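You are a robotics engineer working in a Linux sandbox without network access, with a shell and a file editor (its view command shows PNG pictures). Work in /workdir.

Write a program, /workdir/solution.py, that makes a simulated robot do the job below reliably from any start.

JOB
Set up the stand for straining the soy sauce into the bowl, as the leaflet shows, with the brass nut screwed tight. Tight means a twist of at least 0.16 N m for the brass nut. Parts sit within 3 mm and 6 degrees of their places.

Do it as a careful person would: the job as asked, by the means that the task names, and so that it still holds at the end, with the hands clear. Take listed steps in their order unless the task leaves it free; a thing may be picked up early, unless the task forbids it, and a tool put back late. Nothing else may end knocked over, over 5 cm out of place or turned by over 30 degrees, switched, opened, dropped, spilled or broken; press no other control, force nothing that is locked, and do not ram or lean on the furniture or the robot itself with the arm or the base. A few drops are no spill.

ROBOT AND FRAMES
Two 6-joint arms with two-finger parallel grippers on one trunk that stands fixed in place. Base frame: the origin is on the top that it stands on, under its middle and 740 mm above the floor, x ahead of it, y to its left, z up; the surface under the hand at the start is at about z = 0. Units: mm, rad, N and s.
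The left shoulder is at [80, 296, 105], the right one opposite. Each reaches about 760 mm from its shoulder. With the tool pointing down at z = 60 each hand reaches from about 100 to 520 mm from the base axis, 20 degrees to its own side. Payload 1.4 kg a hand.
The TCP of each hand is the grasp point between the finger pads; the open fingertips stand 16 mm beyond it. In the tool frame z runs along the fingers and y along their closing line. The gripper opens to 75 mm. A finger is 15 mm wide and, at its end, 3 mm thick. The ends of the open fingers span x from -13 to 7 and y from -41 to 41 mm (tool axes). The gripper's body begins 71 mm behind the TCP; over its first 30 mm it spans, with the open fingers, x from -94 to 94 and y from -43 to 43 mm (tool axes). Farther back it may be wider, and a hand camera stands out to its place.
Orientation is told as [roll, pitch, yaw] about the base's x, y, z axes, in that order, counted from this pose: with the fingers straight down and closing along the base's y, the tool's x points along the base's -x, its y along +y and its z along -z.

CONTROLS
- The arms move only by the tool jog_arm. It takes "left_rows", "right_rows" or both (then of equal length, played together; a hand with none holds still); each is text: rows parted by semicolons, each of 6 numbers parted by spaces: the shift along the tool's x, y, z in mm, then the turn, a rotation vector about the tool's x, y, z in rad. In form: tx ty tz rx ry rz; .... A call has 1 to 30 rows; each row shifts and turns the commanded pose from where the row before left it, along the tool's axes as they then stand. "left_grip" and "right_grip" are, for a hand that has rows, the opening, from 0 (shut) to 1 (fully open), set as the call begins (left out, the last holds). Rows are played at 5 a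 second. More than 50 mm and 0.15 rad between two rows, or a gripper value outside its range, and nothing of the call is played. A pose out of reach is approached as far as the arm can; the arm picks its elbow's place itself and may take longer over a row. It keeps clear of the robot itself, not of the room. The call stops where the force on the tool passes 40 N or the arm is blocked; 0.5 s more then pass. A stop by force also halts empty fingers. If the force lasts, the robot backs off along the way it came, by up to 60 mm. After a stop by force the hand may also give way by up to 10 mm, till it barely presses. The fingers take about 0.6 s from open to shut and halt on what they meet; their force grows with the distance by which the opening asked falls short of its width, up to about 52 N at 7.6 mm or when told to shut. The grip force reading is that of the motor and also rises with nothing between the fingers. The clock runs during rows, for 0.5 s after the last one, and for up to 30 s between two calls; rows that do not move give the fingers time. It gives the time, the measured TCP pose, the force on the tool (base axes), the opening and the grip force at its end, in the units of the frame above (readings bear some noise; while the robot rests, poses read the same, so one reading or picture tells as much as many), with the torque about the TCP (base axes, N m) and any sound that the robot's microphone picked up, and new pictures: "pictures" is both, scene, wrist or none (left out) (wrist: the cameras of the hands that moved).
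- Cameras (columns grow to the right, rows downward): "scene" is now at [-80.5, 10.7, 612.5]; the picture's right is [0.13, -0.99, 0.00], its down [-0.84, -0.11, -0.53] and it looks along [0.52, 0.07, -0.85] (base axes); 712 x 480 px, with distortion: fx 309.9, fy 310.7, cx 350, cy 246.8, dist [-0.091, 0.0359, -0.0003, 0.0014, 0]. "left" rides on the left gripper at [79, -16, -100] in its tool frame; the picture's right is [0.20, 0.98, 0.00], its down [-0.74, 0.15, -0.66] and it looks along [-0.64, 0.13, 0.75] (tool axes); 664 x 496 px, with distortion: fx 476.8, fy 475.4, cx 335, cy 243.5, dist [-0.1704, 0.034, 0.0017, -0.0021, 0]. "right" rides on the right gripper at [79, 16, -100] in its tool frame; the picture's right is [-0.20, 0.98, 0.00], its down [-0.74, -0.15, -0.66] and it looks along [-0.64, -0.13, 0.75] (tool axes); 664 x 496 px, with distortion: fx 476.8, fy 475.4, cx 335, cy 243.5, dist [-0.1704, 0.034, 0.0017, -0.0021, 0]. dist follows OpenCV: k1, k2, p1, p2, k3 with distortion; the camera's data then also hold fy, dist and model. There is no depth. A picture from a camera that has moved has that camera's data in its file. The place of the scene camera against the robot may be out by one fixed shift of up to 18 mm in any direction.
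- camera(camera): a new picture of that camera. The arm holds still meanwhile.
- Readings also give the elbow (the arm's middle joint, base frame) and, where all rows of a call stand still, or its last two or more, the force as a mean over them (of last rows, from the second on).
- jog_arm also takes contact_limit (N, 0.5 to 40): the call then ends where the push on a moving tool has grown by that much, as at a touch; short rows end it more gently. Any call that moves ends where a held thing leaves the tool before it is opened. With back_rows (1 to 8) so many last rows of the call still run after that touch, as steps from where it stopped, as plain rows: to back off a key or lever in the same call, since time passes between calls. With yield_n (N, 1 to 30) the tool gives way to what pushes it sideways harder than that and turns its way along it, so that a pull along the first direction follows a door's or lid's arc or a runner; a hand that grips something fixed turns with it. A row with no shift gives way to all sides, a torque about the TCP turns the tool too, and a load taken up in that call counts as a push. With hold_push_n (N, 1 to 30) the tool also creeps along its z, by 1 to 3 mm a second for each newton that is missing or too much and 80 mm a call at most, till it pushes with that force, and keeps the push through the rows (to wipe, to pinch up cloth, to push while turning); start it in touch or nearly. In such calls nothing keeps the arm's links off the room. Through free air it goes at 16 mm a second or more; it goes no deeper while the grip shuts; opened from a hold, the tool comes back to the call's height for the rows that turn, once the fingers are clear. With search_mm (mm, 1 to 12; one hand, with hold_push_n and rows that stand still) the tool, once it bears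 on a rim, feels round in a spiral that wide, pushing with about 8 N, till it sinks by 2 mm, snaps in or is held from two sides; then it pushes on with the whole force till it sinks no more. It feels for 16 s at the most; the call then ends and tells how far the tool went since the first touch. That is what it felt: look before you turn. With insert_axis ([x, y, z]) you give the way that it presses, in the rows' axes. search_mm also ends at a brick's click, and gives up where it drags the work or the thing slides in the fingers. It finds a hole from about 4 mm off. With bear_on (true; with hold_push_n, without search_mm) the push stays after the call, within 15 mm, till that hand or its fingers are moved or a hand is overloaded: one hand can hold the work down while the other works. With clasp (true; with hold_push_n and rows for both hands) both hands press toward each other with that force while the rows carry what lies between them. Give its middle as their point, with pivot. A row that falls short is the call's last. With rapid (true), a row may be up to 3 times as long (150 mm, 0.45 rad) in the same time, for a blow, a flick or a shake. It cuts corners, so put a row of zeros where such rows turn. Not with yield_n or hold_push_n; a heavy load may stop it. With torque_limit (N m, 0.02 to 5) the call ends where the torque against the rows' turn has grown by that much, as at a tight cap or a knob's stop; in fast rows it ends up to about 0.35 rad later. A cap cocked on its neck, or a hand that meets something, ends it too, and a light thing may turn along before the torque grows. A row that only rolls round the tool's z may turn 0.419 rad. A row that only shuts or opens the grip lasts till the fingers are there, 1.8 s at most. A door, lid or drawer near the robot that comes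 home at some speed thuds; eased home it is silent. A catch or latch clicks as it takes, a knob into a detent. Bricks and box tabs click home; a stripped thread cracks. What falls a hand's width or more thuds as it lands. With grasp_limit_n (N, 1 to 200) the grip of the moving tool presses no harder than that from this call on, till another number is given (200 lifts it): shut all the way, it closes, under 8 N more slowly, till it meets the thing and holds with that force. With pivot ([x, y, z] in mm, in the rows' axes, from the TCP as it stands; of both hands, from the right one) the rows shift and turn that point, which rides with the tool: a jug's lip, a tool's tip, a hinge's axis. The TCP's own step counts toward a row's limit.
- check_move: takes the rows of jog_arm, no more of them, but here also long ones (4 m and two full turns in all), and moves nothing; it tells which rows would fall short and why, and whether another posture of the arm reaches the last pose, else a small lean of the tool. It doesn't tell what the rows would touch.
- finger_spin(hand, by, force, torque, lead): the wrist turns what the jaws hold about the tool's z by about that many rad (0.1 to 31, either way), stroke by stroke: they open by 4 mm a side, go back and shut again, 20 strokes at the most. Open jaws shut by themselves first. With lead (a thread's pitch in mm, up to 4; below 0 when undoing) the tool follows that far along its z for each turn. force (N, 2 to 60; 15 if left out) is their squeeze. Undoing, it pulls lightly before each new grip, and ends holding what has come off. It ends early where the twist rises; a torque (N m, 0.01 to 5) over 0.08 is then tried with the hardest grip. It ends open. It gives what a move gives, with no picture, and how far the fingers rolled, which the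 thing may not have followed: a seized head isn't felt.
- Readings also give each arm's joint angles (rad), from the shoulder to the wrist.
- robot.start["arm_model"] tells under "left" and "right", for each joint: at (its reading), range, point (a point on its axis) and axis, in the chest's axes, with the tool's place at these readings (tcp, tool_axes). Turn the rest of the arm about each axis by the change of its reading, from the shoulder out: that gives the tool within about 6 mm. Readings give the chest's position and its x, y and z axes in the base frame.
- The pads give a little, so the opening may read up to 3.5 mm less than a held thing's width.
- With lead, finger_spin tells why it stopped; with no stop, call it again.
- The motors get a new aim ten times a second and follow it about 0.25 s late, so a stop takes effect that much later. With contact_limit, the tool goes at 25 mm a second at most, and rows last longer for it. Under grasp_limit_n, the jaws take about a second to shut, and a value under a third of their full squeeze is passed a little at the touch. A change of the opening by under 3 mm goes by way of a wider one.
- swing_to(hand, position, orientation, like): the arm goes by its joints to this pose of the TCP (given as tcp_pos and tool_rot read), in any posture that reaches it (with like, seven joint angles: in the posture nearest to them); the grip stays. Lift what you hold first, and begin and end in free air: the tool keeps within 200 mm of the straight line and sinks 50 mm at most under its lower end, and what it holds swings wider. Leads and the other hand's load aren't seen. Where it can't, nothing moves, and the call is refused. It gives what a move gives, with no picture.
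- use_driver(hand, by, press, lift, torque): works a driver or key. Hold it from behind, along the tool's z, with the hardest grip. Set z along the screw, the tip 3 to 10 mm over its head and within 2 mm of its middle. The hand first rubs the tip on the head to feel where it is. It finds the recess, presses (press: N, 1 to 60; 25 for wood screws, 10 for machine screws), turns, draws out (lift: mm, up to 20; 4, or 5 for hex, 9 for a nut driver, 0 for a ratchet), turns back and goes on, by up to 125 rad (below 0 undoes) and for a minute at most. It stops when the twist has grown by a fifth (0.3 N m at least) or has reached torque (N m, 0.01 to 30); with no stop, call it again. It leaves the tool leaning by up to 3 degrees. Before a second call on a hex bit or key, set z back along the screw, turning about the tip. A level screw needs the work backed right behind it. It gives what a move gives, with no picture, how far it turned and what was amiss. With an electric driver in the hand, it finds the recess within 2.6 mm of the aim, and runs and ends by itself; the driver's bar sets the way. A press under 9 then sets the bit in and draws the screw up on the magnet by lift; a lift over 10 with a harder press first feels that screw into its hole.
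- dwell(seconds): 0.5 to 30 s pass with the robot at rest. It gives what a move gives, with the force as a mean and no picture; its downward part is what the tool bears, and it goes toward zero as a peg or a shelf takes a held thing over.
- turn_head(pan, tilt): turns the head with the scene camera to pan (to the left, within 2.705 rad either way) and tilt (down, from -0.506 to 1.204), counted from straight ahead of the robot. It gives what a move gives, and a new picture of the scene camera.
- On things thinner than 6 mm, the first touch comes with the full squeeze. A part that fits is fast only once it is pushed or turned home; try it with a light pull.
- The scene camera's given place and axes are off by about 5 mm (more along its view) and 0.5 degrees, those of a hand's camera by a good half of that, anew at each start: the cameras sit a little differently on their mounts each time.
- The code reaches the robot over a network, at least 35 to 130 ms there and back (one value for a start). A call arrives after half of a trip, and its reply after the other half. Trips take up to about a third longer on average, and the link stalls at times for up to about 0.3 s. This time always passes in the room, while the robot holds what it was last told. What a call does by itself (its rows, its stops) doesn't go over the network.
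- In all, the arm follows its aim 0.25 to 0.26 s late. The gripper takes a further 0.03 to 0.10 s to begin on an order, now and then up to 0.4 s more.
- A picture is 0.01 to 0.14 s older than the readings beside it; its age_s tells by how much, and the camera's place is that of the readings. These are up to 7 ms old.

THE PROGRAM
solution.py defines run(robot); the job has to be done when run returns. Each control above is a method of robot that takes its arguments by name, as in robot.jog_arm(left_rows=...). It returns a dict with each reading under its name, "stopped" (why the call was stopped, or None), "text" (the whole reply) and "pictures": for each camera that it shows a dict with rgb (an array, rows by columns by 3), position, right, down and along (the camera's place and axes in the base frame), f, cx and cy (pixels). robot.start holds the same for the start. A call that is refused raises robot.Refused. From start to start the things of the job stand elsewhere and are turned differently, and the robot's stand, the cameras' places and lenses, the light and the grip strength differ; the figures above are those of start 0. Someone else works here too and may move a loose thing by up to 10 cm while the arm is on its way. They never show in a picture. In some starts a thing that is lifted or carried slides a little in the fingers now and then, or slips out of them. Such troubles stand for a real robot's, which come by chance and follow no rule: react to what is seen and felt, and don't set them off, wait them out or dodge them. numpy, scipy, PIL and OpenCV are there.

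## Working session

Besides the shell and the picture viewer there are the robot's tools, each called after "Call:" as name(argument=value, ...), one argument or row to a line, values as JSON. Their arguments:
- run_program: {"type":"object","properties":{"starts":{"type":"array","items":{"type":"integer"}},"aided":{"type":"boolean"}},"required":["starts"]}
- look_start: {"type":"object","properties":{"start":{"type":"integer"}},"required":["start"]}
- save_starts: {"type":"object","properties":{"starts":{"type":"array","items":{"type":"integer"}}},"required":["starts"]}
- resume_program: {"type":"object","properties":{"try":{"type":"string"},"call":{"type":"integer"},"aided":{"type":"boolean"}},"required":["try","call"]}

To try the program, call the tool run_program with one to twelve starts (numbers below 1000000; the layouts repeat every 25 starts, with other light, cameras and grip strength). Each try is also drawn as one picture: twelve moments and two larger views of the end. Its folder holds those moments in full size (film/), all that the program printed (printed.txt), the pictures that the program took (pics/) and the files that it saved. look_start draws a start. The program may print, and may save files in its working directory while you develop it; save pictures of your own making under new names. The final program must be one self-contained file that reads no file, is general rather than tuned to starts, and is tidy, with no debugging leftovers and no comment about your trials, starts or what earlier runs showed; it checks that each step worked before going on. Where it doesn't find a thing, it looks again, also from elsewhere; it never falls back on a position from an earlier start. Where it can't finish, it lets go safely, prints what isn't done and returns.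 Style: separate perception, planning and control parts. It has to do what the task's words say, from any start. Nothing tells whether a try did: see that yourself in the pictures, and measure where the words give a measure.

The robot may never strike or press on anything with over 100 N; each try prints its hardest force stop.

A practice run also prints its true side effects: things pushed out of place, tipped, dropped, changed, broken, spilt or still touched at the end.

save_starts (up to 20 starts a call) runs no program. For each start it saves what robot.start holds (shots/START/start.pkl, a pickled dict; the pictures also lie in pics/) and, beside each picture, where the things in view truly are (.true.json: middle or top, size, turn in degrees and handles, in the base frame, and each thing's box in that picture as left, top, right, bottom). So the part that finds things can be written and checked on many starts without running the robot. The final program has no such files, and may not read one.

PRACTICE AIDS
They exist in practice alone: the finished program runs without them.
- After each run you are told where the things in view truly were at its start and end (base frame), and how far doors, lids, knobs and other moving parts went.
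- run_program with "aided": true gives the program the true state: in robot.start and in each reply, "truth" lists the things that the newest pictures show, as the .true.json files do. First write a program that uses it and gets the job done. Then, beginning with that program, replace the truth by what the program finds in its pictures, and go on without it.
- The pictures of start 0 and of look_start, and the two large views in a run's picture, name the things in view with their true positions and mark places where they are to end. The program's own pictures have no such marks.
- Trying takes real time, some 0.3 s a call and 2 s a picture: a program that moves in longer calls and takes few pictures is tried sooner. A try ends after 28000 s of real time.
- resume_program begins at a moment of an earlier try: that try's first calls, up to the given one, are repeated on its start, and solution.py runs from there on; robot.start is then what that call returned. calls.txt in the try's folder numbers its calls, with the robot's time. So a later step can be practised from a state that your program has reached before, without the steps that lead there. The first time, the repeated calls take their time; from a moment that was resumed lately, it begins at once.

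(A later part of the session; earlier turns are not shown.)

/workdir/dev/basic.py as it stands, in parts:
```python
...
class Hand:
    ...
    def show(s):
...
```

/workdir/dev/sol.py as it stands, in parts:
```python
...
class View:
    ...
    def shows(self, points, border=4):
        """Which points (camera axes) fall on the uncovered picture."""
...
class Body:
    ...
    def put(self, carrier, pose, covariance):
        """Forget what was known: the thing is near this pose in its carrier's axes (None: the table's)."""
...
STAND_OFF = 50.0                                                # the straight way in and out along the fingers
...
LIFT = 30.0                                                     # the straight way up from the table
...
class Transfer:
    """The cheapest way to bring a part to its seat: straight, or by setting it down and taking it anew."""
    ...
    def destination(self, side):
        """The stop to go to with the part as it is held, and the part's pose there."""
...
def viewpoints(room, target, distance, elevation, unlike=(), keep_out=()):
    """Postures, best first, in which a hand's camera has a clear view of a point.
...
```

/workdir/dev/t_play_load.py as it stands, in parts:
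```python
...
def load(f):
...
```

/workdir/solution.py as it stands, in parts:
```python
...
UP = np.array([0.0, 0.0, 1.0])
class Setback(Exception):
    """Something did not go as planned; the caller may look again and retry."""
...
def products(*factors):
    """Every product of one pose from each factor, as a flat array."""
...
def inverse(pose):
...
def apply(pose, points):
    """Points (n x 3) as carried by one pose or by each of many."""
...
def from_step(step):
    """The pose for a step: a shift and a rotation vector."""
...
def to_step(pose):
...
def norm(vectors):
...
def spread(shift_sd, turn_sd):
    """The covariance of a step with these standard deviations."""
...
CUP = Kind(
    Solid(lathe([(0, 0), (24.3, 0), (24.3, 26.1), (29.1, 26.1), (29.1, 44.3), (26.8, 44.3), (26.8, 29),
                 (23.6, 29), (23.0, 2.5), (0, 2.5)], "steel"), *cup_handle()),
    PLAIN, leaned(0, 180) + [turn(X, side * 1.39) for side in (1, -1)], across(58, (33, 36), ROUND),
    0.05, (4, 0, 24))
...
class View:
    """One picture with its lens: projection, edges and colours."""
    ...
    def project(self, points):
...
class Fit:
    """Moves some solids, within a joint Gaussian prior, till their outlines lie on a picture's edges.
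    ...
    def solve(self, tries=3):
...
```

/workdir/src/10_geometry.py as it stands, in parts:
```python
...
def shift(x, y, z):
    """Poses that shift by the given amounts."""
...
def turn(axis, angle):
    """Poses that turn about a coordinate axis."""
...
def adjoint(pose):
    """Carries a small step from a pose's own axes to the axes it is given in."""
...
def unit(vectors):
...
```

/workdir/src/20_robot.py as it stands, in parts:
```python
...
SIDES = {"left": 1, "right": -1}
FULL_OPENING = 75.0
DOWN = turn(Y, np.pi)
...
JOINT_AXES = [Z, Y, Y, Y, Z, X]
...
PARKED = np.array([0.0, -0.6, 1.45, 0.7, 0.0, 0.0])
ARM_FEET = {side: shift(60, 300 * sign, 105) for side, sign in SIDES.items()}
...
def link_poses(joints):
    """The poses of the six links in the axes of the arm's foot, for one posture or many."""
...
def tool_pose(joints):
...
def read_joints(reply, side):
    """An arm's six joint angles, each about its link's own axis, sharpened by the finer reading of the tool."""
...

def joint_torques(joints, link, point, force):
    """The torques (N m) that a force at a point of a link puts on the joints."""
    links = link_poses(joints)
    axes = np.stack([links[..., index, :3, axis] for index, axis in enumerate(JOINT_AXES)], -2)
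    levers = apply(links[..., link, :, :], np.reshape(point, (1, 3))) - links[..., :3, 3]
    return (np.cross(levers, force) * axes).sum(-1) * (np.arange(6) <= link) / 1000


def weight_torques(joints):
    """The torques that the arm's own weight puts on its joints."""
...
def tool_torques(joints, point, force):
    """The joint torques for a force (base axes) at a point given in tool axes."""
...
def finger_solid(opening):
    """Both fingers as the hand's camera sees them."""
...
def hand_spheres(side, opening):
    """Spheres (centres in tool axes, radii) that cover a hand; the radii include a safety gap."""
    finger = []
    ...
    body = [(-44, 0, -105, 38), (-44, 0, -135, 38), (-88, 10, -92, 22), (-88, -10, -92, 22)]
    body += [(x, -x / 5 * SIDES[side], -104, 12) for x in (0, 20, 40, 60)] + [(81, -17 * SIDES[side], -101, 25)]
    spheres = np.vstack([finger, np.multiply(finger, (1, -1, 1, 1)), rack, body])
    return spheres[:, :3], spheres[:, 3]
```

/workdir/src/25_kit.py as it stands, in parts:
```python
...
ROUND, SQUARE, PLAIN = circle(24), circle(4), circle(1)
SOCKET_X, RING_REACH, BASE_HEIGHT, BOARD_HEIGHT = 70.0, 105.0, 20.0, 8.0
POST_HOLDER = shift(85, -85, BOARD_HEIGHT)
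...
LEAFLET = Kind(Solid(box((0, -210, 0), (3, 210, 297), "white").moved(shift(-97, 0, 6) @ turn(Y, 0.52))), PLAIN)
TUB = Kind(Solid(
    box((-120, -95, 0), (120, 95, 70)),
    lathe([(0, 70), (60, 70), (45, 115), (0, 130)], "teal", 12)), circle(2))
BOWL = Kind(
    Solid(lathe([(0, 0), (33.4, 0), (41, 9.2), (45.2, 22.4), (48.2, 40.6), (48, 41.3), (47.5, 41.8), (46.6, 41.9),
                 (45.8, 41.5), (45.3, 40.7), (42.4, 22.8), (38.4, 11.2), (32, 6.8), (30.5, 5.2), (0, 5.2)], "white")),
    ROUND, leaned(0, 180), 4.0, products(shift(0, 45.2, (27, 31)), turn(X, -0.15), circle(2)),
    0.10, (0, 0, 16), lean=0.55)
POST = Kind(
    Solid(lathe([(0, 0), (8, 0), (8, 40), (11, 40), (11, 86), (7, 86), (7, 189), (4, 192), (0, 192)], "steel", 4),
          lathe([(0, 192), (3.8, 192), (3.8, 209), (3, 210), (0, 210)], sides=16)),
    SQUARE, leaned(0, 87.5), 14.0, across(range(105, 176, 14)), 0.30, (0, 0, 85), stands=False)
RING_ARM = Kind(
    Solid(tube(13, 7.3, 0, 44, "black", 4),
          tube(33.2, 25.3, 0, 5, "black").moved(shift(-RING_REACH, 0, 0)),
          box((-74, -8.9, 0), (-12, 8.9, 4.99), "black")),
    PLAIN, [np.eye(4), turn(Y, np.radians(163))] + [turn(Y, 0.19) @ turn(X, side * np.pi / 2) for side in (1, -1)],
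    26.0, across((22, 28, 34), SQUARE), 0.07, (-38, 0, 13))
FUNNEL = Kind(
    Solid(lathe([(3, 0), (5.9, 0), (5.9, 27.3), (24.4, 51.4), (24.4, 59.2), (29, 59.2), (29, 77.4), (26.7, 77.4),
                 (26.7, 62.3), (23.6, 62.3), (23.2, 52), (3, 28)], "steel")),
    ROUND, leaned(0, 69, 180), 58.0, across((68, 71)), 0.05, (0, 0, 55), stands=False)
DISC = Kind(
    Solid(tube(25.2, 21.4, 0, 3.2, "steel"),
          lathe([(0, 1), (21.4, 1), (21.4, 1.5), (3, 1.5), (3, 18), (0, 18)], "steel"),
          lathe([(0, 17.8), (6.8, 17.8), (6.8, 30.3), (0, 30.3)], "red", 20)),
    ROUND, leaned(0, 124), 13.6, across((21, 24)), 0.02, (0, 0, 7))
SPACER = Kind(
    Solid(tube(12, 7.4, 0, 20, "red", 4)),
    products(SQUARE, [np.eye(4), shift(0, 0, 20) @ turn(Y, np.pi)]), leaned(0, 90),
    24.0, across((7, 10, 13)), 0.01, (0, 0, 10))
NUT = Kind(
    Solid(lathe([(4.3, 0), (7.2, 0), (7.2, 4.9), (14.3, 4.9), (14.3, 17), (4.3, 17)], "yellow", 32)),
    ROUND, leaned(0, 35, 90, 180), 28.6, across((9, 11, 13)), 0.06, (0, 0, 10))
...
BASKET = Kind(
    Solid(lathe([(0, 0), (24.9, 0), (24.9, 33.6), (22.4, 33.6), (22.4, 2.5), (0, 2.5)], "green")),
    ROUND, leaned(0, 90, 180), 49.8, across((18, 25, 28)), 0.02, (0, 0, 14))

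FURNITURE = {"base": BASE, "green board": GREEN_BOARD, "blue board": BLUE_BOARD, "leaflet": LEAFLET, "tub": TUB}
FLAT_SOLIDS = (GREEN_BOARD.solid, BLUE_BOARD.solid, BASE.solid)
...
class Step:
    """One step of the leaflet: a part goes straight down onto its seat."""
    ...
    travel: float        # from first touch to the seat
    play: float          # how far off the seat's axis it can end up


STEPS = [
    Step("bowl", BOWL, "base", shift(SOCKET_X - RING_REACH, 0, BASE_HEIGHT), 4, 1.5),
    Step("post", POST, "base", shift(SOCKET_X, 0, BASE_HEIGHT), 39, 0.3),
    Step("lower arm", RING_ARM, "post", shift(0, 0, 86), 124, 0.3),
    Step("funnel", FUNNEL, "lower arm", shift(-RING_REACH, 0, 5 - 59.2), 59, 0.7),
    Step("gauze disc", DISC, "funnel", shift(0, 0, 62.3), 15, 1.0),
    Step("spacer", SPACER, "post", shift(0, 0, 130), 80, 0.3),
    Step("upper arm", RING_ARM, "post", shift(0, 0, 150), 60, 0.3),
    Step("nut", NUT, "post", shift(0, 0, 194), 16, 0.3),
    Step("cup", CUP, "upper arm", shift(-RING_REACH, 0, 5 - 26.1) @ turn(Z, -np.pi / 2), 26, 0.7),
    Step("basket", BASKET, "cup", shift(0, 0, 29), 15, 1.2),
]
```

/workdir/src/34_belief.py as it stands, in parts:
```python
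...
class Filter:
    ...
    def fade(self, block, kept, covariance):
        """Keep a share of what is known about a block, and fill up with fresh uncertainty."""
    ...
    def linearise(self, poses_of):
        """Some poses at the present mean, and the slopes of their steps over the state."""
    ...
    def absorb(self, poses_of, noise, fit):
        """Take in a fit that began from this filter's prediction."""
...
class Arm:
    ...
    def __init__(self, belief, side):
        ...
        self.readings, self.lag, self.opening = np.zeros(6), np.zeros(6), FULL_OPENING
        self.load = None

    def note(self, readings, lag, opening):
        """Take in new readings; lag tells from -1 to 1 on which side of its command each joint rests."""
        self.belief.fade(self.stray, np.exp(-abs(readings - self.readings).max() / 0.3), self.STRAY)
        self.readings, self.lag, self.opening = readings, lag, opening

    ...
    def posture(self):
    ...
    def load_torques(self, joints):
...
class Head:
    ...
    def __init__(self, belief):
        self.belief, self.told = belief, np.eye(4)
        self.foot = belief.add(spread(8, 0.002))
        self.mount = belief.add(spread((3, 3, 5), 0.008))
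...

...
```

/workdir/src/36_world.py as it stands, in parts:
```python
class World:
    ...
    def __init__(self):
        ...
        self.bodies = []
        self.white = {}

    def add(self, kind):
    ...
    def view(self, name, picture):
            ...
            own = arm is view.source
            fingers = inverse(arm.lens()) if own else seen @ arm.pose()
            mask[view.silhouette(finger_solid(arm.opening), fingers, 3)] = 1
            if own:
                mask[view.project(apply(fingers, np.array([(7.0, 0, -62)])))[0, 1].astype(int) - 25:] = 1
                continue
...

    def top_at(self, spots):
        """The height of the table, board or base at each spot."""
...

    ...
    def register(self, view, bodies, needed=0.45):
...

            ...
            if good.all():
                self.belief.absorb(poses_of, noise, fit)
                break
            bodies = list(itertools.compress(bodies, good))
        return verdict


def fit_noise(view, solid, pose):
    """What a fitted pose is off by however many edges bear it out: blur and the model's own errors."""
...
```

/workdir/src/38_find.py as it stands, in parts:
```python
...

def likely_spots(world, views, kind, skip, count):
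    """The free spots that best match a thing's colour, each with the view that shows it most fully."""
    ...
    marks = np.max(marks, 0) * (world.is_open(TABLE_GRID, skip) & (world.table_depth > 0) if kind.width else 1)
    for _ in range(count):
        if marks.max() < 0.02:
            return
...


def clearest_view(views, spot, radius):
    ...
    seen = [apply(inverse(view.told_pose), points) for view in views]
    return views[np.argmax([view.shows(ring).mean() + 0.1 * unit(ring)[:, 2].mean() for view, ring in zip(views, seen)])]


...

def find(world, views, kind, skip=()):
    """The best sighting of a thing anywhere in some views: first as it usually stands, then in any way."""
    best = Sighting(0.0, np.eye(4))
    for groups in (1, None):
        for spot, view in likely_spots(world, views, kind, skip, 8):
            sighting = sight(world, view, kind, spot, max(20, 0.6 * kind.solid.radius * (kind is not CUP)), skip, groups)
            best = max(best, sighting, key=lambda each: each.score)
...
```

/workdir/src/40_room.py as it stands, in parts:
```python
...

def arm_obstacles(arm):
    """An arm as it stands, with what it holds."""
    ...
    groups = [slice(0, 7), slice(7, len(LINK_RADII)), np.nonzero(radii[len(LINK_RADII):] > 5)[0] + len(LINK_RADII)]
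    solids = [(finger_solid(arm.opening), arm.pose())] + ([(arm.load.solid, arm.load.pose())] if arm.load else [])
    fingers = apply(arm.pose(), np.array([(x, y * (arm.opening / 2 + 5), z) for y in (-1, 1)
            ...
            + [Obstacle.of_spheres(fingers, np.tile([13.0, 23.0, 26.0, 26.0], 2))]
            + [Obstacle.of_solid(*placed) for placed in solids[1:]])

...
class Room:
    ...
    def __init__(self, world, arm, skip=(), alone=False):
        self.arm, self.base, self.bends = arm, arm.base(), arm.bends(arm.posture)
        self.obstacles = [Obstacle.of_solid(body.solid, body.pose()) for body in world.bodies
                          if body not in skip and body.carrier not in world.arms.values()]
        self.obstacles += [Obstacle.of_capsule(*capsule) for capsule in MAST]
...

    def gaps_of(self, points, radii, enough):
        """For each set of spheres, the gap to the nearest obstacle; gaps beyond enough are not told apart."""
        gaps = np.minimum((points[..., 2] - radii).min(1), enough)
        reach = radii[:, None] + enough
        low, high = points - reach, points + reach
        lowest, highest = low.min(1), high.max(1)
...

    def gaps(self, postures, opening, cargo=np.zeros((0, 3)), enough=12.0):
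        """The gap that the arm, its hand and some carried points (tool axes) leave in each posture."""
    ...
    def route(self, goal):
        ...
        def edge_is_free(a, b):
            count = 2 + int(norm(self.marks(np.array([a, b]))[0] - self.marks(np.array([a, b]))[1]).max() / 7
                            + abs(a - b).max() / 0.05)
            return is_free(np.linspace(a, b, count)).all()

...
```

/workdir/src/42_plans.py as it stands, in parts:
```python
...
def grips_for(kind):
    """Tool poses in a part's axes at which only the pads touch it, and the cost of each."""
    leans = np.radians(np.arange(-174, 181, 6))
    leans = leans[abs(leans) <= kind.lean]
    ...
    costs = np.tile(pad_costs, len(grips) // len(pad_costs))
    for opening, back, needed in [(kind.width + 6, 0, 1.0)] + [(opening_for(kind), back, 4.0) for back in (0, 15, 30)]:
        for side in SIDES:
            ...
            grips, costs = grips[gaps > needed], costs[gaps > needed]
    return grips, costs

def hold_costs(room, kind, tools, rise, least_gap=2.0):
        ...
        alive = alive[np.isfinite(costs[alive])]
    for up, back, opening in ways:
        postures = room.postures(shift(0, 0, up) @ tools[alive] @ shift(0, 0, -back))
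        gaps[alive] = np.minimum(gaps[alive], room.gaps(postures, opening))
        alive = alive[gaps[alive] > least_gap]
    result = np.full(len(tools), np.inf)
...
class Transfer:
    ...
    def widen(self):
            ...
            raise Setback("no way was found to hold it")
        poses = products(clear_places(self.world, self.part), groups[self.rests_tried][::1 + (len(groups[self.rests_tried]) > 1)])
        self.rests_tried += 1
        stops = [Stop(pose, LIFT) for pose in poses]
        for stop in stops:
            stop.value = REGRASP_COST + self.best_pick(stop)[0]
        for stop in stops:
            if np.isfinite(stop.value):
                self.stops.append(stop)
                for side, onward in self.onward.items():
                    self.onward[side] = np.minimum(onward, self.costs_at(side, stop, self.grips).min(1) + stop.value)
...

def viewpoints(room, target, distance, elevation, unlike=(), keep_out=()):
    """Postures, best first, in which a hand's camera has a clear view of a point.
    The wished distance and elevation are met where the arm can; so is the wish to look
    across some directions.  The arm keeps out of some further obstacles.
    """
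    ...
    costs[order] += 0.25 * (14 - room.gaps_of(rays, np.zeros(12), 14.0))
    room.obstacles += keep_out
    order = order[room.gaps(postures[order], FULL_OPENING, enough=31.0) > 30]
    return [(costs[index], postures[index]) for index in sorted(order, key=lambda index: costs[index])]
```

```bash
cd /workdir && python3 - <<'EOF'
def sub(f,a,b):
    s=open(f).read(); assert a in s,(f,a); open(f,'w').write(s.replace(a,b,1))
def cut(f,a,b,new):
    s=open(f).read(); i=s.index(a); j=s.index(b,i); open(f,'w').write(s[:i]+new+s[j:])
f='src/40_room.py'
cut(f,'    def gaps_of(self','    def gaps(self','''    def gaps_of(self, points, radii, enough):
        """For each set of spheres, the gap to the table or the nearest obstacle."""
        return np.minimum(gaps_to(self.obstacles, points, radii, enough), (points[..., 2] - radii).min(1)) - self.doubt

''')
sub(f,'''def arm_obstacles(arm):''','''def gaps_to(obstacles, points, radii, enough):
    """For each set of spheres, the gap to the nearest obstacle; gaps beyond enough are not told apart."""
    gaps = np.full(len(points), float(enough))
    points, reach = np.ascontiguousarray(np.moveaxis(points, 2, 0), np.float32), np.float32(radii + enough)
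    low, high = points - reach, points + reach
    lowest, highest = low.min(2).T, high.max(2).T
    for obstacle in obstacles:
        near = np.nonzero((lowest < obstacle.high).all(1) & (highest > obstacle.low).all(1) & (gaps > -15))[0]
        within = (low[:, near] < obstacle.high[:, None, None]) & (high[:, near] > obstacle.low[:, None, None])
        rows, columns = np.nonzero(within.all(0))
        if len(rows):
            np.minimum.at(gaps, near[rows], obstacle.distance(points[:, near[rows], columns].T) - radii[columns])
    return gaps


def arm_obstacles(arm):''')
sub(f,'''arm.bends(arm.posture)
''','''arm.bends(arm.posture)
        self.doubt = 24.0 * 0.3 ** arm.looks
''')
sub(f,"return np.minimum(gaps_to(self.obstacles, points, radii, enough), (points[..., 2] - radii).min(1)) - self.doubt",
 "gaps = gaps_to(self.obstacles, points, radii, enough + self.doubt)\n        return np.minimum(gaps, (points[..., 2] - radii).min(1)) - self.doubt")
cut(f,'    solids = [(finger_solid','    fingers =','')
sub(f,"[Obstacle.of_solid(*placed) for placed in solids[1:]])","[Obstacle.of_solid(body.solid, body.pose()) for body in [arm.load] if body])")
sub(f,'''            count = 2 + int(norm(self.marks(np.array([a, b]))[0] - self.marks(np.array([a, b]))[1]).max() / 7
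                            + abs(a - b).max() / 0.05)
            return is_free(np.linspace(a, b, count)).all()''','''            length = norm(np.diff(self.marks(np.linspace(a, b, 6)), axis=0)).max(1).sum()
            return is_free(np.linspace(a, b, 2 + int(length / 7))).all()''')
f='src/42_plans.py'
sub(f,"np.radians(np.arange(-174, 181, 6))","np.radians([*range(-165, -24, 15), *range(-24, 90, 6), *range(90, 181, 15)])")
cut(f,"    for opening, back, needed in","    return grips, costs","""    part = [Obstacle.of_solid(kind.solid, np.eye(4))]
    for opening, back, needed in [(kind.width + 6, 0, 1.0)] + [(opening_for(kind), back, 4.0) for back in (0, 20)]:
        centres, radii = hand_spheres(None, round(opening))
        gaps = np.concatenate([gaps_to(part, apply(some, centres - back * UP), radii, 5.0)
                               for some in np.array_split(grips, 1 + len(grips) // 500)])
        grips, costs = grips[gaps > needed], costs[gaps > needed]
""")
sub(f,'''        for stop in stops:
            if np.isfinite(stop.value):
                self.stops.append(stop)
                for side, onward in self.onward.items():
                    self.onward[side] = np.minimum(onward, self.costs_at(side, stop, self.grips).min(1) + stop.value)
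''','''        stops = [stop for stop in stops if np.isfinite(stop.value)]
        some = np.random.default_rng(0).permutation(len(self.grips))[:300]
        for stop, (side, onward) in itertools.product(stops, self.onward.items()):
            onward[some] = np.minimum(onward[some], self.costs_at(side, stop, self.grips[some]).min(1) + stop.value)
        self.stops += stops
''')
sub(f,'''        poses = products(clear_places(self.world, self.part), groups[self.rests_tried][::1 + (len(groups[self.rests_tried]) > 1)])
''','''        poses = products(clear_places(self.world, self.part), groups[self.rests_tried][::2])
''')
sub(f,'''    for up, back, opening in ways:
        postures''','''    for up, back, opening in ways:
        if not len(alive):
            break
        postures''')
sub(f,"unlike=(), keep_out=()):","unlike=()):")
sub(f,"    across some directions.  The arm keeps out of some further obstacles.","    across some directions.")
sub(f,"    room.obstacles += keep_out\n","")
f='src/20_robot.py'
sub(f,'''    """Spheres (centres in tool axes, radii) that cover a hand; the radii include a safety gap."""''','''    """Spheres (centres in tool axes, radii) that cover a hand, or either hand if side is None."""''')
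sub(f,'''    body += [(x, -x / 5 * SIDES[side], -104, 12) for x in (0, 20, 40, 60)] + [(81, -17 * SIDES[side], -101, 25)]
''','''    for sign in [SIDES[side]] if side else SIDES.values():
        body += [(x, -x / 5 * sign, -104, 12) for x in (0, 20, 40, 60)] + [(81, -17 * sign, -101, 25)]
''')
f='src/34_belief.py'
sub(f,"        self.load = None\n","        self.load = None   # the body that it holds\n        self.looks = 0     # pictures that have told where it truly is\n")
sub(f,'''        self.belief.fade(self.stray, np.exp(-abs(readings - self.readings).max() / 0.3), self.STRAY)
''','''        change = abs(readings - self.readings).max() / 0.3 + abs(lag - self.lag).mean() / 4
        self.belief.fade(self.stray, np.exp(-change), self.STRAY)
''')
sub(f,'''        self.belief, self.told = belief, np.eye(4)
''','''        self.belief, self.told, self.looks = belief, np.eye(4), 0
''')
f='src/36_world.py'
sub(f,'''                self.belief.absorb(poses_of, noise, fit)
''','''                self.belief.absorb(poses_of, noise, fit)
                view.source.looks += 1
''')
sub(f,'''    def top_at(self, spots):''','''    def align_fingers(self, arm, picture):
        """Learn how a hand's camera sits from a picture of its empty fingers against a plain background."""
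        def poses_of(state):
            return inverse(arm.lens(state))[..., None, :, :]

        view, solid = View(picture), finger_solid(arm.opening)
        view.covered[rack_row(view, arm):] = True
        poses, slopes = self.belief.linearise(poses_of)
        noise = spread(0.15, 0.002)
        fit = Fit(view, [solid], poses, slopes @ self.belief.covariance @ slopes.T + noise).solve()
        if fit.support[0] > 0.4:
            self.belief.absorb(poses_of, noise, fit)
        return fit.support[0]

    def top_at(self, spots):''')
sub(f,"mask[view.project(apply(fingers, np.array([(7.0, 0, -62)])))[0, 1].astype(int) - 25:] = 1","mask[rack_row(view, arm):] = 1")
sub(f,'''def fit_noise(view''','''def rack_row(view, arm):
    """The row of a hand's picture below which its own gripper's body may show."""
    return int(view.project(apply(inverse(arm.lens()), np.array([(7.0, 0, -62)])))[0, 1]) - 25


def fit_noise(view''')
sub('src/38_find.py',"max(20, 0.6 * kind.solid.radius * (kind is not CUP))","20 if kind.width else 80")
EOF
cat > src/50_control.py <<'EOF'
# =============================================================================
# Control: soft joints with friction
# =============================================================================

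STIFFNESS = np.array([80.0, 80.0, 80.0, 10.0, 10.0, 10.0])                # N m / rad
DRY_FRICTION = np.array([0.0053, 0.007, 0.008, 0.009, 0.010, 0.012])      # rad of lag
LOAD_FRICTION = np.array([0.0, 0.0018, 0.0019, 0.010, 0.006, 0.0])        # rad of lag per N m carried
SAG = np.array([0.0, 0.00033, 0.00062, 0.0014, 0.010, 0.0])               # rad per N m of the arm's own weight
ROW_LIMIT = np.array([48.0, 0.145])                                       # mm and rad a row
NO_FORCE = np.zeros(3)


def step_sizes(joints):
    """The shift and the turn of the tool between successive postures."""
    poses = tool_pose(joints)
    return norm(to_step(inverse(poses[:-1]) @ poses[1:]).reshape(-1, 2, 3))


def paced(corners, pace):
    """Postures along a path of straight joint moves, one for each row; pace is a share of the top speed."""
    share = np.linspace(0, 1, 12, endpoint=False)[:, None]
    dense = np.vstack([a + (b - a) * share for a, b in zip(corners, corners[1:])] + [corners[-1]])
    time = np.r_[0, np.cumsum((step_sizes(dense) / (pace * ROW_LIMIT)).max(1) + 1e-9)]
    rows = np.r_[0.5, np.ones(int(time[-1])), 0.6, 0.3, 0.1]
    marks = np.cumsum(rows) / rows.sum() * time[-1]
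    return np.stack([np.interp(marks, time, column) for column in dense.T], 1)


def between(start, end, count):
    """Poses evenly along the straight way from one pose to another, without the first."""
    shares = np.arange(1, count + 1)[:, None] / count
    return start @ from_step(shares * to_step(inverse(start) @ end))


class Hand:
    """Drives one arm: leads each joint by its friction and its load, so that it comes to rest where wanted."""

    def __init__(self, rig, arm):
        self.rig, self.arm, self.side = rig, arm, arm.side
        self.command = read_joints(rig.reply, self.side)
        self.way = np.zeros(6)            # the direction in which each joint last moved
        self.learnt = np.zeros((2, 6))    # further lead that has proved needful, forward and backward

    def note(self, reply):
        readings = read_joints(reply, self.side)
        lag = (readings - self.command - self.droop(readings)) / self.friction(readings)
        self.arm.note(readings, np.clip(lag, -1, 1), reply[self.side + "_gripper_width"])

    def friction(self, joints):
        return DRY_FRICTION + LOAD_FRICTION * abs(weight_torques(joints) + self.arm.load_torques(joints))

    def droop(self, joints):
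        return SAG * weight_torques(joints) + self.arm.load_torques(joints) / STIFFNESS

    def commands_for(self, path, force, twist):
        """Joint commands that follow a path while the tool pushes with a force and a twist about the vertical."""
        ways = []
        for change in np.diff(np.vstack([self.arm.posture, path]), axis=0):
            self.way = np.where(abs(change) > 0.0007, np.sign(change), self.way)
            ways.append(self.way)
        ways = np.array(ways)
        leads = ways * (self.friction(path) + self.arm.play) + np.where(ways > 0, *self.learnt)
        torques = tool_torques(path, np.zeros(3), force) + twist * joint_axes(link_poses(path))[..., 2]
        return path + leads - self.droop(path) + torques / STIFFNESS

    def rows_for(self, commands):
        """The rows of jog_arm for joint commands, split where they are too long, and the command after each."""
        corners = np.vstack([self.command, commands])
        splits = np.ceil((step_sizes(corners) / ROW_LIMIT).max(1) + 1e-6).astype(int)
        commands = np.vstack([np.linspace(a, b, n + 1)[1:] for a, b, n in zip(corners, corners[1:], splits)])
        poses = tool_pose(np.vstack([self.command, commands]))
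        return [" ".join(f"{value:.5f}" for value in row) for row in to_step(inverse(poses[:-1]) @ poses[1:])], commands

    def send(self, commands, **options):
        rows, commands = self.rows_for(commands)
        for first in range(0, len(rows), 30):
            self.command = commands[first:first + 30][-1]
            reply = self.rig.call("jog_arm", **{self.side + "_rows": ";".join(rows[first:first + 30])}, **options)
            if reply["stopped"]:
                self.resync()
                raise Setback(f"the {self.side} arm was stopped: {reply['stopped']}")

    def resync(self):
        """Command the arm to where it stands, so that the command is known again."""
        readings = self.arm.readings
        self.command, self.way = readings - self.droop(readings), np.zeros(6)
        pose = ARM_FEET[self.side] @ tool_pose(self.command) @ inverse(DOWN)
        self.rig.call("swing_to", hand=self.side, position=pose[:3, 3].tolist(),
                      orientation=Rotation.from_matrix(pose[:3, :3]).as_euler("xyz").tolist(),
                      like=self.rig.reply[self.side + "_joint angles"])

    def follow(self, path, force=NO_FORCE, twist=0.0):
        if not np.isfinite(path).all():
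            raise Setback(f"the {self.side} arm cannot reach so far")
        self.send(self.commands_for(path, force, twist))

    def travel(self, corners):
        """Go through free air by some postures."""
        self.learnt[:] = 0
        self.follow(paced(corners, 0.5 if self.arm.load else 0.8))

    def glide(self, tool, speed=40.0, force=NO_FORCE):
        """Go straight to a pose of the tool, at so many mm a second."""
        start = self.arm.pose()
        size = norm(to_step(inverse(start) @ tool).reshape(2, 3)) @ (1, 120)
        path = self.arm.posture_for(between(start, tool, 1 + int(5 * size / speed)))
        self.follow(np.vstack([path, path[-1]]), force)

    def trim(self, tool, point, tolerance, tries=4):
        """Correct the joints till a point that rides with the tool is where it is at that pose; in free air only."""
        for _ in range(tries):
            error = (apply(tool, point[None]) - apply(self.arm.pose(), point[None]))[0]
            if norm(error * (1, 1, 0.5)) < tolerance and norm(to_step(inverse(tool) @ self.arm.pose())[3:]) < 0.015:
                return
            wanted = self.arm.posture_for(tool)
            short = wanted - self.arm.posture
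            for lead, way in zip(self.learnt, (1, -1)):
                lead += 0.7 * np.clip(short, -0.03, 0.03) * np.where(self.way == way, 1.0, 0.3)
            self.follow(np.array([wanted, wanted]))

    def relax(self):
        """Take the strain out of the joints, leaving the tool where it is."""
        self.way = np.zeros(6)
        self.send((self.arm.posture - self.droop(self.arm.posture) + self.learnt.mean(0))[None])

    def set_opening(self, opening, **options):
        grip = float(np.clip(opening / FULL_OPENING, 0, 1))
        self.send(self.command[None], **{self.side + "_grip": grip}, **options)

    def close(self, force):
        self.set_opening(0.0, grasp_limit_n=force)


class Rig:
    """The robot's controls; every reply is passed on to the world's beliefs."""

    def __init__(self, robot, world):
        self.robot, self.world, self.reply = robot, world, robot.start
        self.hands = {side: Hand(self, arm) for side, arm in world.arms.items()}
        for hand in self.hands.values():
            hand.note(self.reply)

    def call(self, control, **arguments):
        reply = getattr(self.robot, control)(**arguments)
        if "left_joint angles" in reply:
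            self.reply = reply
            for hand in self.hands.values():
                hand.note(reply)
        return reply

    def picture(self, name):
        return self.call("camera", camera=name)["pictures"][name]

    def other(self, hand):
        return next(other for other in self.hands.values() if other is not hand)

    def go(self, hand, posture):
        """Take an arm round all obstacles to a posture."""
        if abs(hand.arm.posture - posture).max() > 0.03:
            hand.travel(Room(self.world, hand.arm).route(posture))

    def park(self, hand):
        self.go(hand, PARKED)

    def unfold(self):
        """Raise both arms from where they start, without knowing yet what stands near them."""
        for hand in self.hands.values():
            hand.resync()
            start = hand.arm.posture
            hand.travel([start, start - (0, 0.6, 0, 0, 0, 0), PARKED])
EOF
python3 - <<'EOF'
def sub(f,a,b):
    s=open(f).read(); assert a in s,(f,a); open(f,'w').write(s.replace(a,b,1))
f='/workdir/src/20_robot.py'
sub(f,'''def joint_torques(joints''','''def joint_axes(links):
    return np.stack([links[..., index, :3, axis] for index, axis in enumerate(JOINT_AXES)], -2)


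def joint_torques(joints''')
sub(f,'''    axes = np.stack([links[..., index, :3, axis] for index, axis in enumerate(JOINT_AXES)], -2)
    levers''','''    levers''')
sub(f,"(np.cross(levers, force) * axes)","(np.cross(levers, force) * joint_axes(links))")
EOF
python3 build.py; cd dev; grep -n "turn_head" ../runs/011_start0/solution.py | head -3; OMP_NUM_THREADS=1 python3 t_plan.py 0 | cut -c1-100
```

```text
115:        LOG.append(dict(rep=robot.turn_head(pan=pan,tilt=1.0)))
bowl 28 0.0s
post 390 0.1s
lower arm 891 0.3s
funnel 199 0.0s
gauze disc 114 0.0s
spacer 324 0.0s
upper arm 891 0.0s
nut 324 0.0s
cup 3018 1.5s
basket 324 0.1s
== layout 0 [360.  70.]
  bowl       0.4s [0, 0]  FAIL no way was found to hold it
  post       1.1s [147, 77]  l lean 66 tcp [ -2.   0. 171.] gap 12/12 az 0 q [-0.78 -0.03  1.74  0.3
  lower arm  0.4s [0, 0]  FAIL no way was found to hold it
  funnel     0.7s [0, 0]  FAIL no way was found to hold it
  gauze disc 0.5s [0, 0]  FAIL no way was found to hold it
  spacer     0.3s [0, 0]  FAIL no way was found to hold it
  upper arm  0.3s [0, 0]  FAIL no way was found to hold it
  nut        0.6s [0, 0]  FAIL no way was found to hold it
  cup        0.4s [0, 0]  FAIL no way was found to hold it
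  basket     0.9s [0, 0]  FAIL no way was found to hold it
```

```bash
cd /workdir && cat > src/60_scout.py <<'EOF'
# =============================================================================
# The job: looking
# =============================================================================

SURVEY_PANS = (-0.6, 0.0, 0.6)
SEARCH_ORDER = ("bowl", "spacer", "gauze disc", "nut", "basket", "lower arm", "upper arm", "cup", "funnel")
PART_KINDS = {step.part: step.kind for step in STEPS}


class Scout:
    """Moves the cameras about to find things and to make sure of them."""

    def __init__(self, rig):
        self.rig, self.world = rig, rig.world
        self.things = {}

    def look(self, name):
        """Take a picture and fit all trusted things to it.  Returns it, and how well it bears each one out."""
        view = self.world.view(name, self.rig.picture(name))
        verdict = self.world.register(view, [body for body in self.world.bodies if body.trusted])
        for body, support in verdict.items():
            if support < 0.3 and body.carrier is None and max(verdict.values()) > 0.6:
                body.trusted = False
        return view, verdict

    def look_at(self, target, distance=250.0, elevation=0.75, hands=None, unlike=()):
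        """Bring a hand's camera to a clear view of a point, and look."""
        hands = hands or self.rig.hands.values()
        for crowded in (True, False):
            choices = [(cost + index, hand, posture) for hand in hands for index, (cost, posture) in enumerate(
                viewpoints(Room(self.world, hand.arm), target, distance, elevation, unlike)[:3])]
            for _, hand, posture in sorted(choices, key=lambda choice: choice[0]):
                try:
                    self.rig.go(hand, posture)
                except Setback:
                    continue
                return self.look(hand.side)[0]
            if crowded:
                for hand in hands:
                    self.rig.park(hand)
        raise Setback("no camera can be brought to see the place")

    def scene_views(self, tilt=1.0):
        """Pictures of the whole table from the head, with the arms out of the way."""
        for hand in self.rig.hands.values():
            self.rig.park(hand)
        return [self.world.view("scene", self.rig.call("turn_head", pan=pan, tilt=tilt)["pictures"]["scene"])
                for pan in SURVEY_PANS]

    def note(self, name, kind, sighting):
        """Believe a thing to be where it was sighted."""
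        body = self.things.get(name) or self.things.setdefault(name, self.world.add(kind))
        body.put(None, sighting.pose, resting_spread(kind, sighting.pose))
        return body

    def survey(self):
        """Find everything roughly from the head, then make sure of it from near by."""
        for hand in self.rig.hands.values():
            for opening in (25.0, FULL_OPENING):
                hand.set_opening(opening)
                self.world.align_fingers(hand.arm, self.rig.picture(hand.side))
        views = self.survey_furniture()
        holder = self.things["green board"].pose() @ POST_HOLDER
        self.note("post", POST, Sighting(1.0, holder))
        for name in SEARCH_ORDER:
            self.note(name, PART_KINDS[name], find(self.world, views, PART_KINDS[name]))
        for hand in self.rig.hands.values():
            board = self.things["green board" if hand.side == "left" else "blue board"]
            for body, distance in ((self.things["base"], 430.0), (board, 340.0)):
                self.look_at(body.pose()[:3, 3], distance, hands=[hand])
            self.rig.park(hand)
        self.inspect_doubtful()

    def survey_furniture(self):
        for tilt in (1.0, 0.85, 1.15):
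            views = self.scene_views(tilt)
            scores = []
            for name, kind in FURNITURE.items():
                if kind is LEAFLET:
                    spot = self.things["base"].pose()[:2, 3] + (250, -170)
                    sighting = sight(self.world, clearest_view(views, spot, 200), kind, spot, 150, self.bodies_of(name))
                else:
                    sighting = find(self.world, views, kind, self.bodies_of(name))
                self.note(name, kind, sighting).trusted = kind is not TUB and sighting.score > 0.6
                scores.append(sighting.score)
            if min(scores[:3]) > 0.6:
                for view in views:
                    self.world.register(view, [body for body in self.world.bodies if body.trusted])
                self.world.table_depth = table_spots(self.world, views)
                return views
        raise Setback("the base and the two boards were not all found")

    def bodies_of(self, name):
        return [self.things[name]] if name in self.things else []

    def doubtful(self):
        return [name for name, body in self.things.items() if not body.trusted and body.kind not in (TUB, LEAFLET)]

    def inspect_doubtful(self):
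        """Make sure of every thing that has only been seen from afar, or is not where it was."""
        for name in sorted(self.doubtful(), key=lambda name: self.things[name].pose()[1, 3]):
            if not self.things[name].trusted:
                self.inspect(name, insist=False)
        for name in self.doubtful():
            self.inspect(name, insist=True)

    def confirm(self, view, name, spot, reach):
        """Trust a thing if a close picture shows it plainly near a spot."""
        body = self.things[name]
        skip = [other for other in self.world.bodies if not other.trusted and other.kind.width] + [body]
        for groups in (1, None):
            sighting = sight(self.world, view, body.kind, spot, reach, skip, groups)
            if sighting.score > 0.9:
                break
        if sighting.score > 0.68:
            self.note(name, body.kind, sighting)
            body.trusted = self.world.register(view, [body]).get(body, 0.0) > 0.45
        return body.trusted

    def inspect(self, name, insist):
        """Look closely where a thing is believed to be; if told to insist, search on till it is found."""
        body, vain, unlike = self.things[name], [], []
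        for attempt in range(7 if insist else 1):
            middle = apply(body.pose(), body.solid.middle[None])[0]
            view = self.look_at(middle, 200 + 1.2 * body.solid.radius + 50 * attempt % 100, unlike=unlike[-1:])
            camera = view.source.camera()
            for other in self.doubtful():
                centre = self.things[other].kind.centre(self.things[other].pose())
                seen = apply(inverse(camera), centre[None])[0]
                if other == name or (norm(seen) < 380 and unit(seen)[2] > 0.88 and view.shows(seen[None])[0]):
                    self.confirm(view, other, centre[:2], 25.0)
            if body.trusted or not insist:
                return
            vain.append(middle[:2])
            unlike.append(camera[:3, 2])
            skip = [self.things[other] for other in self.doubtful()]
            sighting = find(self.world, [view], body.kind, skip)
            if sighting.score > 0.68 and self.confirm(view, name, body.kind.centre(sighting.pose)[:2], 15.0):
                return
            if attempt % 3 != 1:
                views = self.scene_views(1.0 + 0.05 * (attempt % 3))
                self.note(name, body.kind, find(self.world, views, body.kind, skip, vain))
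        raise Setback(f"the {name} was not found")
EOF
cat > src/62_worker.py <<'EOF'
# =============================================================================
# The job: handling
# =============================================================================

GRIP_FORCE = 28.0
HOVER = 14.0                                    # height over the mouth of a seat at which a part is lined up
IN_HAND = spread((4, 0.5, 4), (0.04, 0.1, 0.04))  # how a part may have slid in the fingers
PUSHES = (2.5, 4.5, 7.0)


class Worker:
    """Takes parts up, carries them and fits them, watching all the while."""

    def __init__(self, scout):
        self.scout, self.rig, self.world, self.things = scout, scout.rig, scout.world, scout.things

    def holder(self, part):
        """The hand that holds a part, if any."""
        return next((hand for hand in self.rig.hands.values() if hand.arm.load is part), None)

    def grasps(self, hand, kind):
        """Whether the jaws stand as they do on a part of this kind."""
        return max(kind.width - 4.5, 1.2) < hand.arm.opening < kind.width + 4

    def hold(self, hand, part, relative):
        """Believe a part to be in a hand at about this pose."""
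        carry = adjoint(inverse(relative))
        part.put(hand.arm, relative, carry @ IN_HAND @ carry.T)
        hand.arm.load = part

    def let_go(self, hand, carrier, covariance):
        """Open the fingers; the part stays about where it is."""
        part, pose = hand.arm.load, hand.arm.load.pose()
        hand.arm.load = None
        hand.relax()
        part.put(carrier, pose if carrier is None else inverse(carrier.pose()) @ pose, covariance)
        hand.set_opening(opening_for(part.kind))

    def back_off(self, hand):
        hand.glide(hand.arm.pose() @ shift(0, 0, -STAND_OFF), 70.0)

    def check_hold(self, hand, witness=None):
        """Measure anew how a part lies in the fingers."""
        part = hand.arm.load
        if not self.grasps(hand, part.kind):
            raise Setback("it is no longer between the fingers")
        self.hold(hand, part, part.relative())
        supports = [self.scout.look(each.side)[1].get(part, 0.0) for each in (hand, witness) if each]
        if max(supports) < 0.45:
            raise Setback("it has moved too far in the fingers")

    def pick(self, part, transfer):
        """Take a part from where it lies."""
        rise = self.clearing_height(part)
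        side, tool = transfer.pick(rise)
        hand, grip = self.rig.hands[side], inverse(part.pose()) @ tool
        self.rig.park(self.rig.other(hand))
        hand.set_opening(opening_for(part.kind))
        self.rig.go(hand, hand.arm.posture_for(tool @ shift(0, 0, -STAND_OFF)))
        for back in (20.0, 0.0, 0.0):
            before = part.pose()
            if self.scout.look(side)[1].get(part, 0.0) < 0.4 or norm((part.pose() - before)[:3, 3]) > 10:
                part.trusted = False
                raise Setback("it is not where it was")
            tool = part.pose() @ grip @ shift(0, 0, -back)
            if norm((tool - hand.arm.pose())[:3, 3]) > 4:
                hand.glide(tool)
            hand.trim(tool, np.zeros(3), 1.2 if back == 0 else 3.0)
        relative = inverse(hand.arm.pose()) @ part.pose()
        hand.close(GRIP_FORCE)
        if not self.grasps(hand, part.kind):
            part.trusted = False
            hand.set_opening(opening_for(part.kind))
            raise Setback("the fingers did not close on it")
        off_centre = apply(relative @ grip, np.zeros((1, 3)))[0, 1]
        self.hold(hand, part, shift(0, -off_centre, 0) @ relative)
        hand.glide(shift(0, 0, rise) @ hand.arm.pose())
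        self.check_hold(hand)
        return hand

    def clearing_height(self, part):
        """How far a part must rise straight up to be free of what is round it."""
        obstacles = Room(self.world, self.world.arms["left"], [part], alone=True).obstacles
        heights = np.arange(0.0, 140.0, 4.0)
        clouds = apply(shift(0, 0, heights) @ part.pose(), part.solid.cloud)
        tight = gaps_to(obstacles, clouds, np.zeros(len(part.solid.cloud)), 8.0) < 6
        return max(LIFT, heights[tight].max(initial=0) + 12)

    def carry(self, hand, pose):
        """Take a held part through free air to a pose."""
        self.rig.go(hand, hand.arm.posture_for(pose @ inverse(hand.arm.load.relative())))

    def set_down(self, hand, pose):
        """Stand a held part on a flat top."""
        part = hand.arm.load
        self.carry(hand, shift(0, 0, LIFT) @ pose)
        self.check_hold(hand)
        tool = pose @ inverse(part.relative())
        hand.glide(shift(0, 0, 6) @ tool)
        hand.trim(shift(0, 0, 6) @ tool, np.zeros(3), 2.5)
        hand.glide(shift(0, 0, -1.5) @ tool, 15.0)
        self.let_go(hand, None, resting_spread(part.kind, pose))
        self.back_off(hand)
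        part.trusted = self.scout.look(hand.side)[1].get(part, 0.0) > 0.45

    def call_witness(self, hand, target):
        """Bring the other hand's camera to watch a place from the side; None where it cannot."""
        witness = self.rig.other(hand)
        witness.set_opening(FULL_OPENING)
        try:
            self.scout.look_at(target, 220.0, 0.3, [witness], [hand.arm.camera()[:3, 2]])
        except Setback:
            return None
        return witness

    def insert(self, hand, step, seat):
        """Lower a held part onto its seat, given in its host's axes.  Returns the witness."""
        part, host = hand.arm.load, self.things[step.host]

        def tool_at(height):
            return host.pose() @ shift(0, 0, height) @ seat @ inverse(part.relative())

        def height_now():
            return (inverse(host.pose()) @ part.pose())[2, 3] - seat[2, 3]

        def lower_to(height):
            hand.glide(tool_at(height), 10.0 + 0.6 * (height_now() - height))
            for push in PUSHES:
                if height_now() < max(height, 0) + 1.5:
                    break
                self.wiggle(hand, tool_at(height_now() - 1), push)
            return height_now() < max(height, 0) + 2.5

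        self.carry(hand, host.pose() @ shift(0, 0, step.travel + HOVER) @ seat)
        self.check_hold(hand)
        mouth = apply(host.pose() @ seat, np.array([(0, 0, step.mouth)]))[0] + step.travel * UP
        witness = self.call_witness(hand, mouth)
        for _ in range(4):
            for height in (8, 4):
                tool = tool_at(step.travel + height)
                tip = apply(part.relative() @ inverse(seat) @ step.seat, np.array([(0, 0, step.mouth)]))[0]
                hand.glide(tool, 25.0)
                hand.trim(tool, tip, 0.1 * height + 0.3)
                self.check_hold(hand, witness)
            hand.trim(tool_at(step.travel + 3.5), tip, 0.6)
            for height in descent(step):
                lower_to(height)
                self.check_hold(hand, witness)
                if height_now() > max(height, 0) + 2 and not lower_to(height):
                    break
            else:
                return witness
            hand.glide(tool_at(step.travel + HOVER), 25.0)
            self.check_hold(hand, witness)
        raise Setback("it would not go onto its seat")

    def wiggle(self, hand, tool, push):
        """Bear down gently while feeling round in a widening and narrowing spiral."""
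        phases = np.arange(1, 25) / 24
        radii, angles = 3.0 * np.sin(np.pi * phases) ** 0.7, 6 * np.pi * phases
        tools = shift(radii * np.cos(angles), radii * np.sin(angles), 0) @ tool
        hand.follow(hand.arm.posture_for(tools), force=-push * UP)
        hand.relax()

    def seat_error(self, step):
        """How far a part is from its seat, in shift and turn, allowing for its symmetry."""
        part = self.things[step.part]
        seen = inverse(self.things[step.host].pose() @ step.seat) @ part.pose() @ part.kind.symmetry
        steps = to_step(seen)
        if part.kind.symmetry is ROUND:
            steps[:, 5] = 0
        best = norm(steps[:, 3:]).argmin()
        middle = part.solid.middle[None]
        return norm(apply(seen[best], middle) - middle)[0], norm(steps[best, 3:])

    def check_seat(self, step, cameras):
        """Make sure by pictures that a part sits on its seat."""
        part, host = self.things[step.part], self.things[step.host]
        about = adjoint(shift(*part.solid.middle))
        part.put(host, inverse(host.pose()) @ part.pose(), about @ spread(3, 0.07) @ about.T)
        part.trusted = True
        support = max(self.scout.look(side)[1].get(part, 0.0) for side in cameras)
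        distance, angle = self.seat_error(step)
        if support < 0.45 or distance > 2.6 or angle > 0.09:
            part.put(None, part.pose(), resting_spread(part.kind, part.pose()))
            part.trusted = support >= 0.45
            raise Setback(f"it lies {distance:.1f} mm and {np.degrees(angle):.0f} degrees off its seat")

    def fit(self, step):
        """One try at a step of the leaflet, from whatever state its part is in."""
        part, host = self.things[step.part], self.things[step.host]
        for _ in range(4):
            hand = self.holder(part)
            if not hand:
                self.scout.inspect_doubtful()
            transfer = Transfer(self.world, part, host.pose() @ step.seat, step.travel + HOVER)
            hand = hand or self.pick(part, transfer)
            stop, pose = transfer.destination(hand.side)
            if stop is transfer.seat:
                break
            self.set_down(hand, pose)
        else:
            raise Setback("no grip brought it to its seat")
        witness = self.insert(hand, step, inverse(host.pose()) @ pose)
        self.let_go(hand, host, spread(1.0, 0.02))
        self.back_off(hand)
        self.check_seat(step, [each.side for each in (hand, witness) if each])


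def descent(step):
    """The heights over its seat by which a part goes down: first just into the mouth, at last a little beyond."""
    first = step.travel - min(8.0, 0.4 * step.travel)
    return np.linspace(first, -1.0, 2 + int(first / 45))
EOF
cat > src/70_job.py <<'EOF'
# =============================================================================
# The job: the leaflet's steps
# =============================================================================

def run(robot):
    rig = Rig(robot, World())
    scout = Scout(rig)
    worker = Worker(scout)
    rig.unfold()
    scout.survey()
    for step in STEPS:
        worker.fit(step)
EOF
python3 - <<'EOF'
def sub(f,a,b):
    s=open(f).read(); assert a in s,(f,a); open(f,'w').write(s.replace(a,b,1))
def cut(f,a,b,new):
    s=open(f).read(); i=s.index(a); j=s.index(b,i); open(f,'w').write(s[:i]+new+s[j:])
f='src/25_kit.py'
sub(f,"    play: float          # how far off the seat's axis it can end up","    mouth: float = 0.0   # the height, in the part's axes, of the edge that touches first")
s=open(f).read(); i=s.index('STEPS = [')
s=s[:i]+'''STEPS = [
    Step("bowl", BOWL, "base", shift(SOCKET_X - RING_REACH, 0, BASE_HEIGHT), 4),
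    Step("post", POST, "base", shift(SOCKET_X, 0, BASE_HEIGHT), 39),
    Step("lower arm", RING_ARM, "post", shift(0, 0, 86), 124),
    Step("funnel", FUNNEL, "lower arm", shift(-RING_REACH, 0, 5 - 59.2), 59, 51),
    Step("gauze disc", DISC, "funnel", shift(0, 0, 62.3), 15),
    Step("spacer", SPACER, "post", shift(0, 0, 130), 80),
    Step("upper arm", RING_ARM, "post", shift(0, 0, 150), 60),
    Step("nut", NUT, "post", shift(0, 0, 194), 16),
    Step("cup", CUP, "upper arm", shift(-RING_REACH, 0, 5 - 26.1) @ turn(Z, -np.pi / 2), 26),
    Step("basket", BASKET, "cup", shift(0, 0, 29), 15),
]
'''
open(f,'w').write(s)
f='src/38_find.py'
sub(f,"def find(world, views, kind, skip=()):","def find(world, views, kind, skip=(), vain=()):")
sub(f,'''first as it usually stands, then in any way."""''','''first as it usually stands, then in any way.

    Spots where it has been sought in vain are left out.
    """''')
sub(f,"likely_spots(world, views, kind, skip, 8)","likely_spots(world, views, kind, skip, vain)")
sub(f,"def likely_spots(world, views, kind, skip, count):","def likely_spots(world, views, kind, skip, vain):")
sub(f,"    for _ in range(count):\n        if marks.max() < 0.02","    for spot in vain:\n        marks[norm(TABLE_GRID - spot) < 40] = 0\n    for _ in range(8):\n        if marks.max() < 0.02")
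sub(f,'''    return views[np.argmax''','''    return views[np.argmax''')
sub('src/36_world.py',"        self.white = {}\n","        self.white = {}           # each camera's colour cast\n        self.table_depth = None   # how far inside the table's edge each spot of the grid lies\n")
EOF
sed -n 150,175p src/38_find.py; cat runs/011_start0/printed.txt | tail -3; python3 - <<'EOF'
import pickle
L=pickle.load(open('/workdir/runs/011_start0/log.pkl','rb'))
for t in L[5]['rep']['truth'][:30]: print(t)
EOF
```

```text
def find(world, views, kind, skip=(), vain=()):
    """The best sighting of a thing anywhere in some views: first as it usually stands, then in any way.

    Spots where it has been sought in vain are left out.
    """
    best = Sighting(0.0, np.eye(4))
    for groups in (1, None):
        for spot, view in likely_spots(world, views, kind, skip, vain):
            sighting = sight(world, view, kind, spot, 20 if kind.width else 80, skip, groups)
            best = max(best, sighting, key=lambda each: each.score)
            if best.score > 1.0:
                break
        if best.score > 0.85:
            break
    return best
{'name': 'catch bowl', 'centre': [133.0, -111.0, 21.0], 'size': [96.0, 95.0, 42.0], 'yaw': -105.0, 'tilt': 0, 'foot_top_z': [0.0, 42.0]}
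{'name': 'square post', 'centre': [450.0, 235.0, 113.0], 'size': [22.0, 22.0, 210.0], 'yaw': -90.0, 'tilt': 0, 'foot_top_z': [8.0, 218.0]}
{'name': 'ring arm', 'centre': [359.0, 466.0, 29.0], 'size': [66.0, 151.0, 44.0], 'yaw': 22.0, 'tilt': 5, 'foot_top_z': [0.0, 58.0]}
{'name': 'steel funnel', 'centre': [465.0, -66.0, 47.0], 'size': [58.0, 58.0, 78.0], 'yaw': 143.0, 'tilt': 0, 'foot_top_z': [8.0, 86.0]}
{'name': 'gauze disc', 'centre': [451.0, -296.0, 24.0], 'size': [50.0, 50.0, 31.0], 'yaw': 18.0, 'tilt': 0, 'foot_top_z': [8.0, 39.0]}
{'name': 'red spacer', 'centre': [496.0, 170.0, 10.0], 'size': [24.0, 24.0, 20.0], 'yaw': -70.0, 'tilt': 0, 'foot_top_z': [0.0, 20.0]}
{'name': 'ring arm', 'centre': [363.0, 315.0, 30.0], 'size': [66.0, 151.0, 44.0], 'yaw': -90.0, 'tilt': 0, 'foot_top_z': [8.0, 52.0]}
{'name': 'strainer cup', 'centre': [280.0, -116.0, 30.0], 'size': [115.0, 58.0, 45.0], 'yaw': 90.0, 'tilt': 0, 'foot_top_z': [8.0, 53.0]}
{'name': 'seed basket', 'centre': [240.0, -355.0, 17.0], 'size': [50.0, 50.0, 34.0], 'yaw': -18.0, 'tilt': 0, 'foot_top_z': [0.0, 34.0]}
{'name': 'brass nut', 'centre': [240.0, 325.0, 17.0], 'size': [30.0, 30.0, 17.0], 'yaw': 39.0, 'tilt': 0, 'foot_top_z': [8.0, 25.0]}
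```

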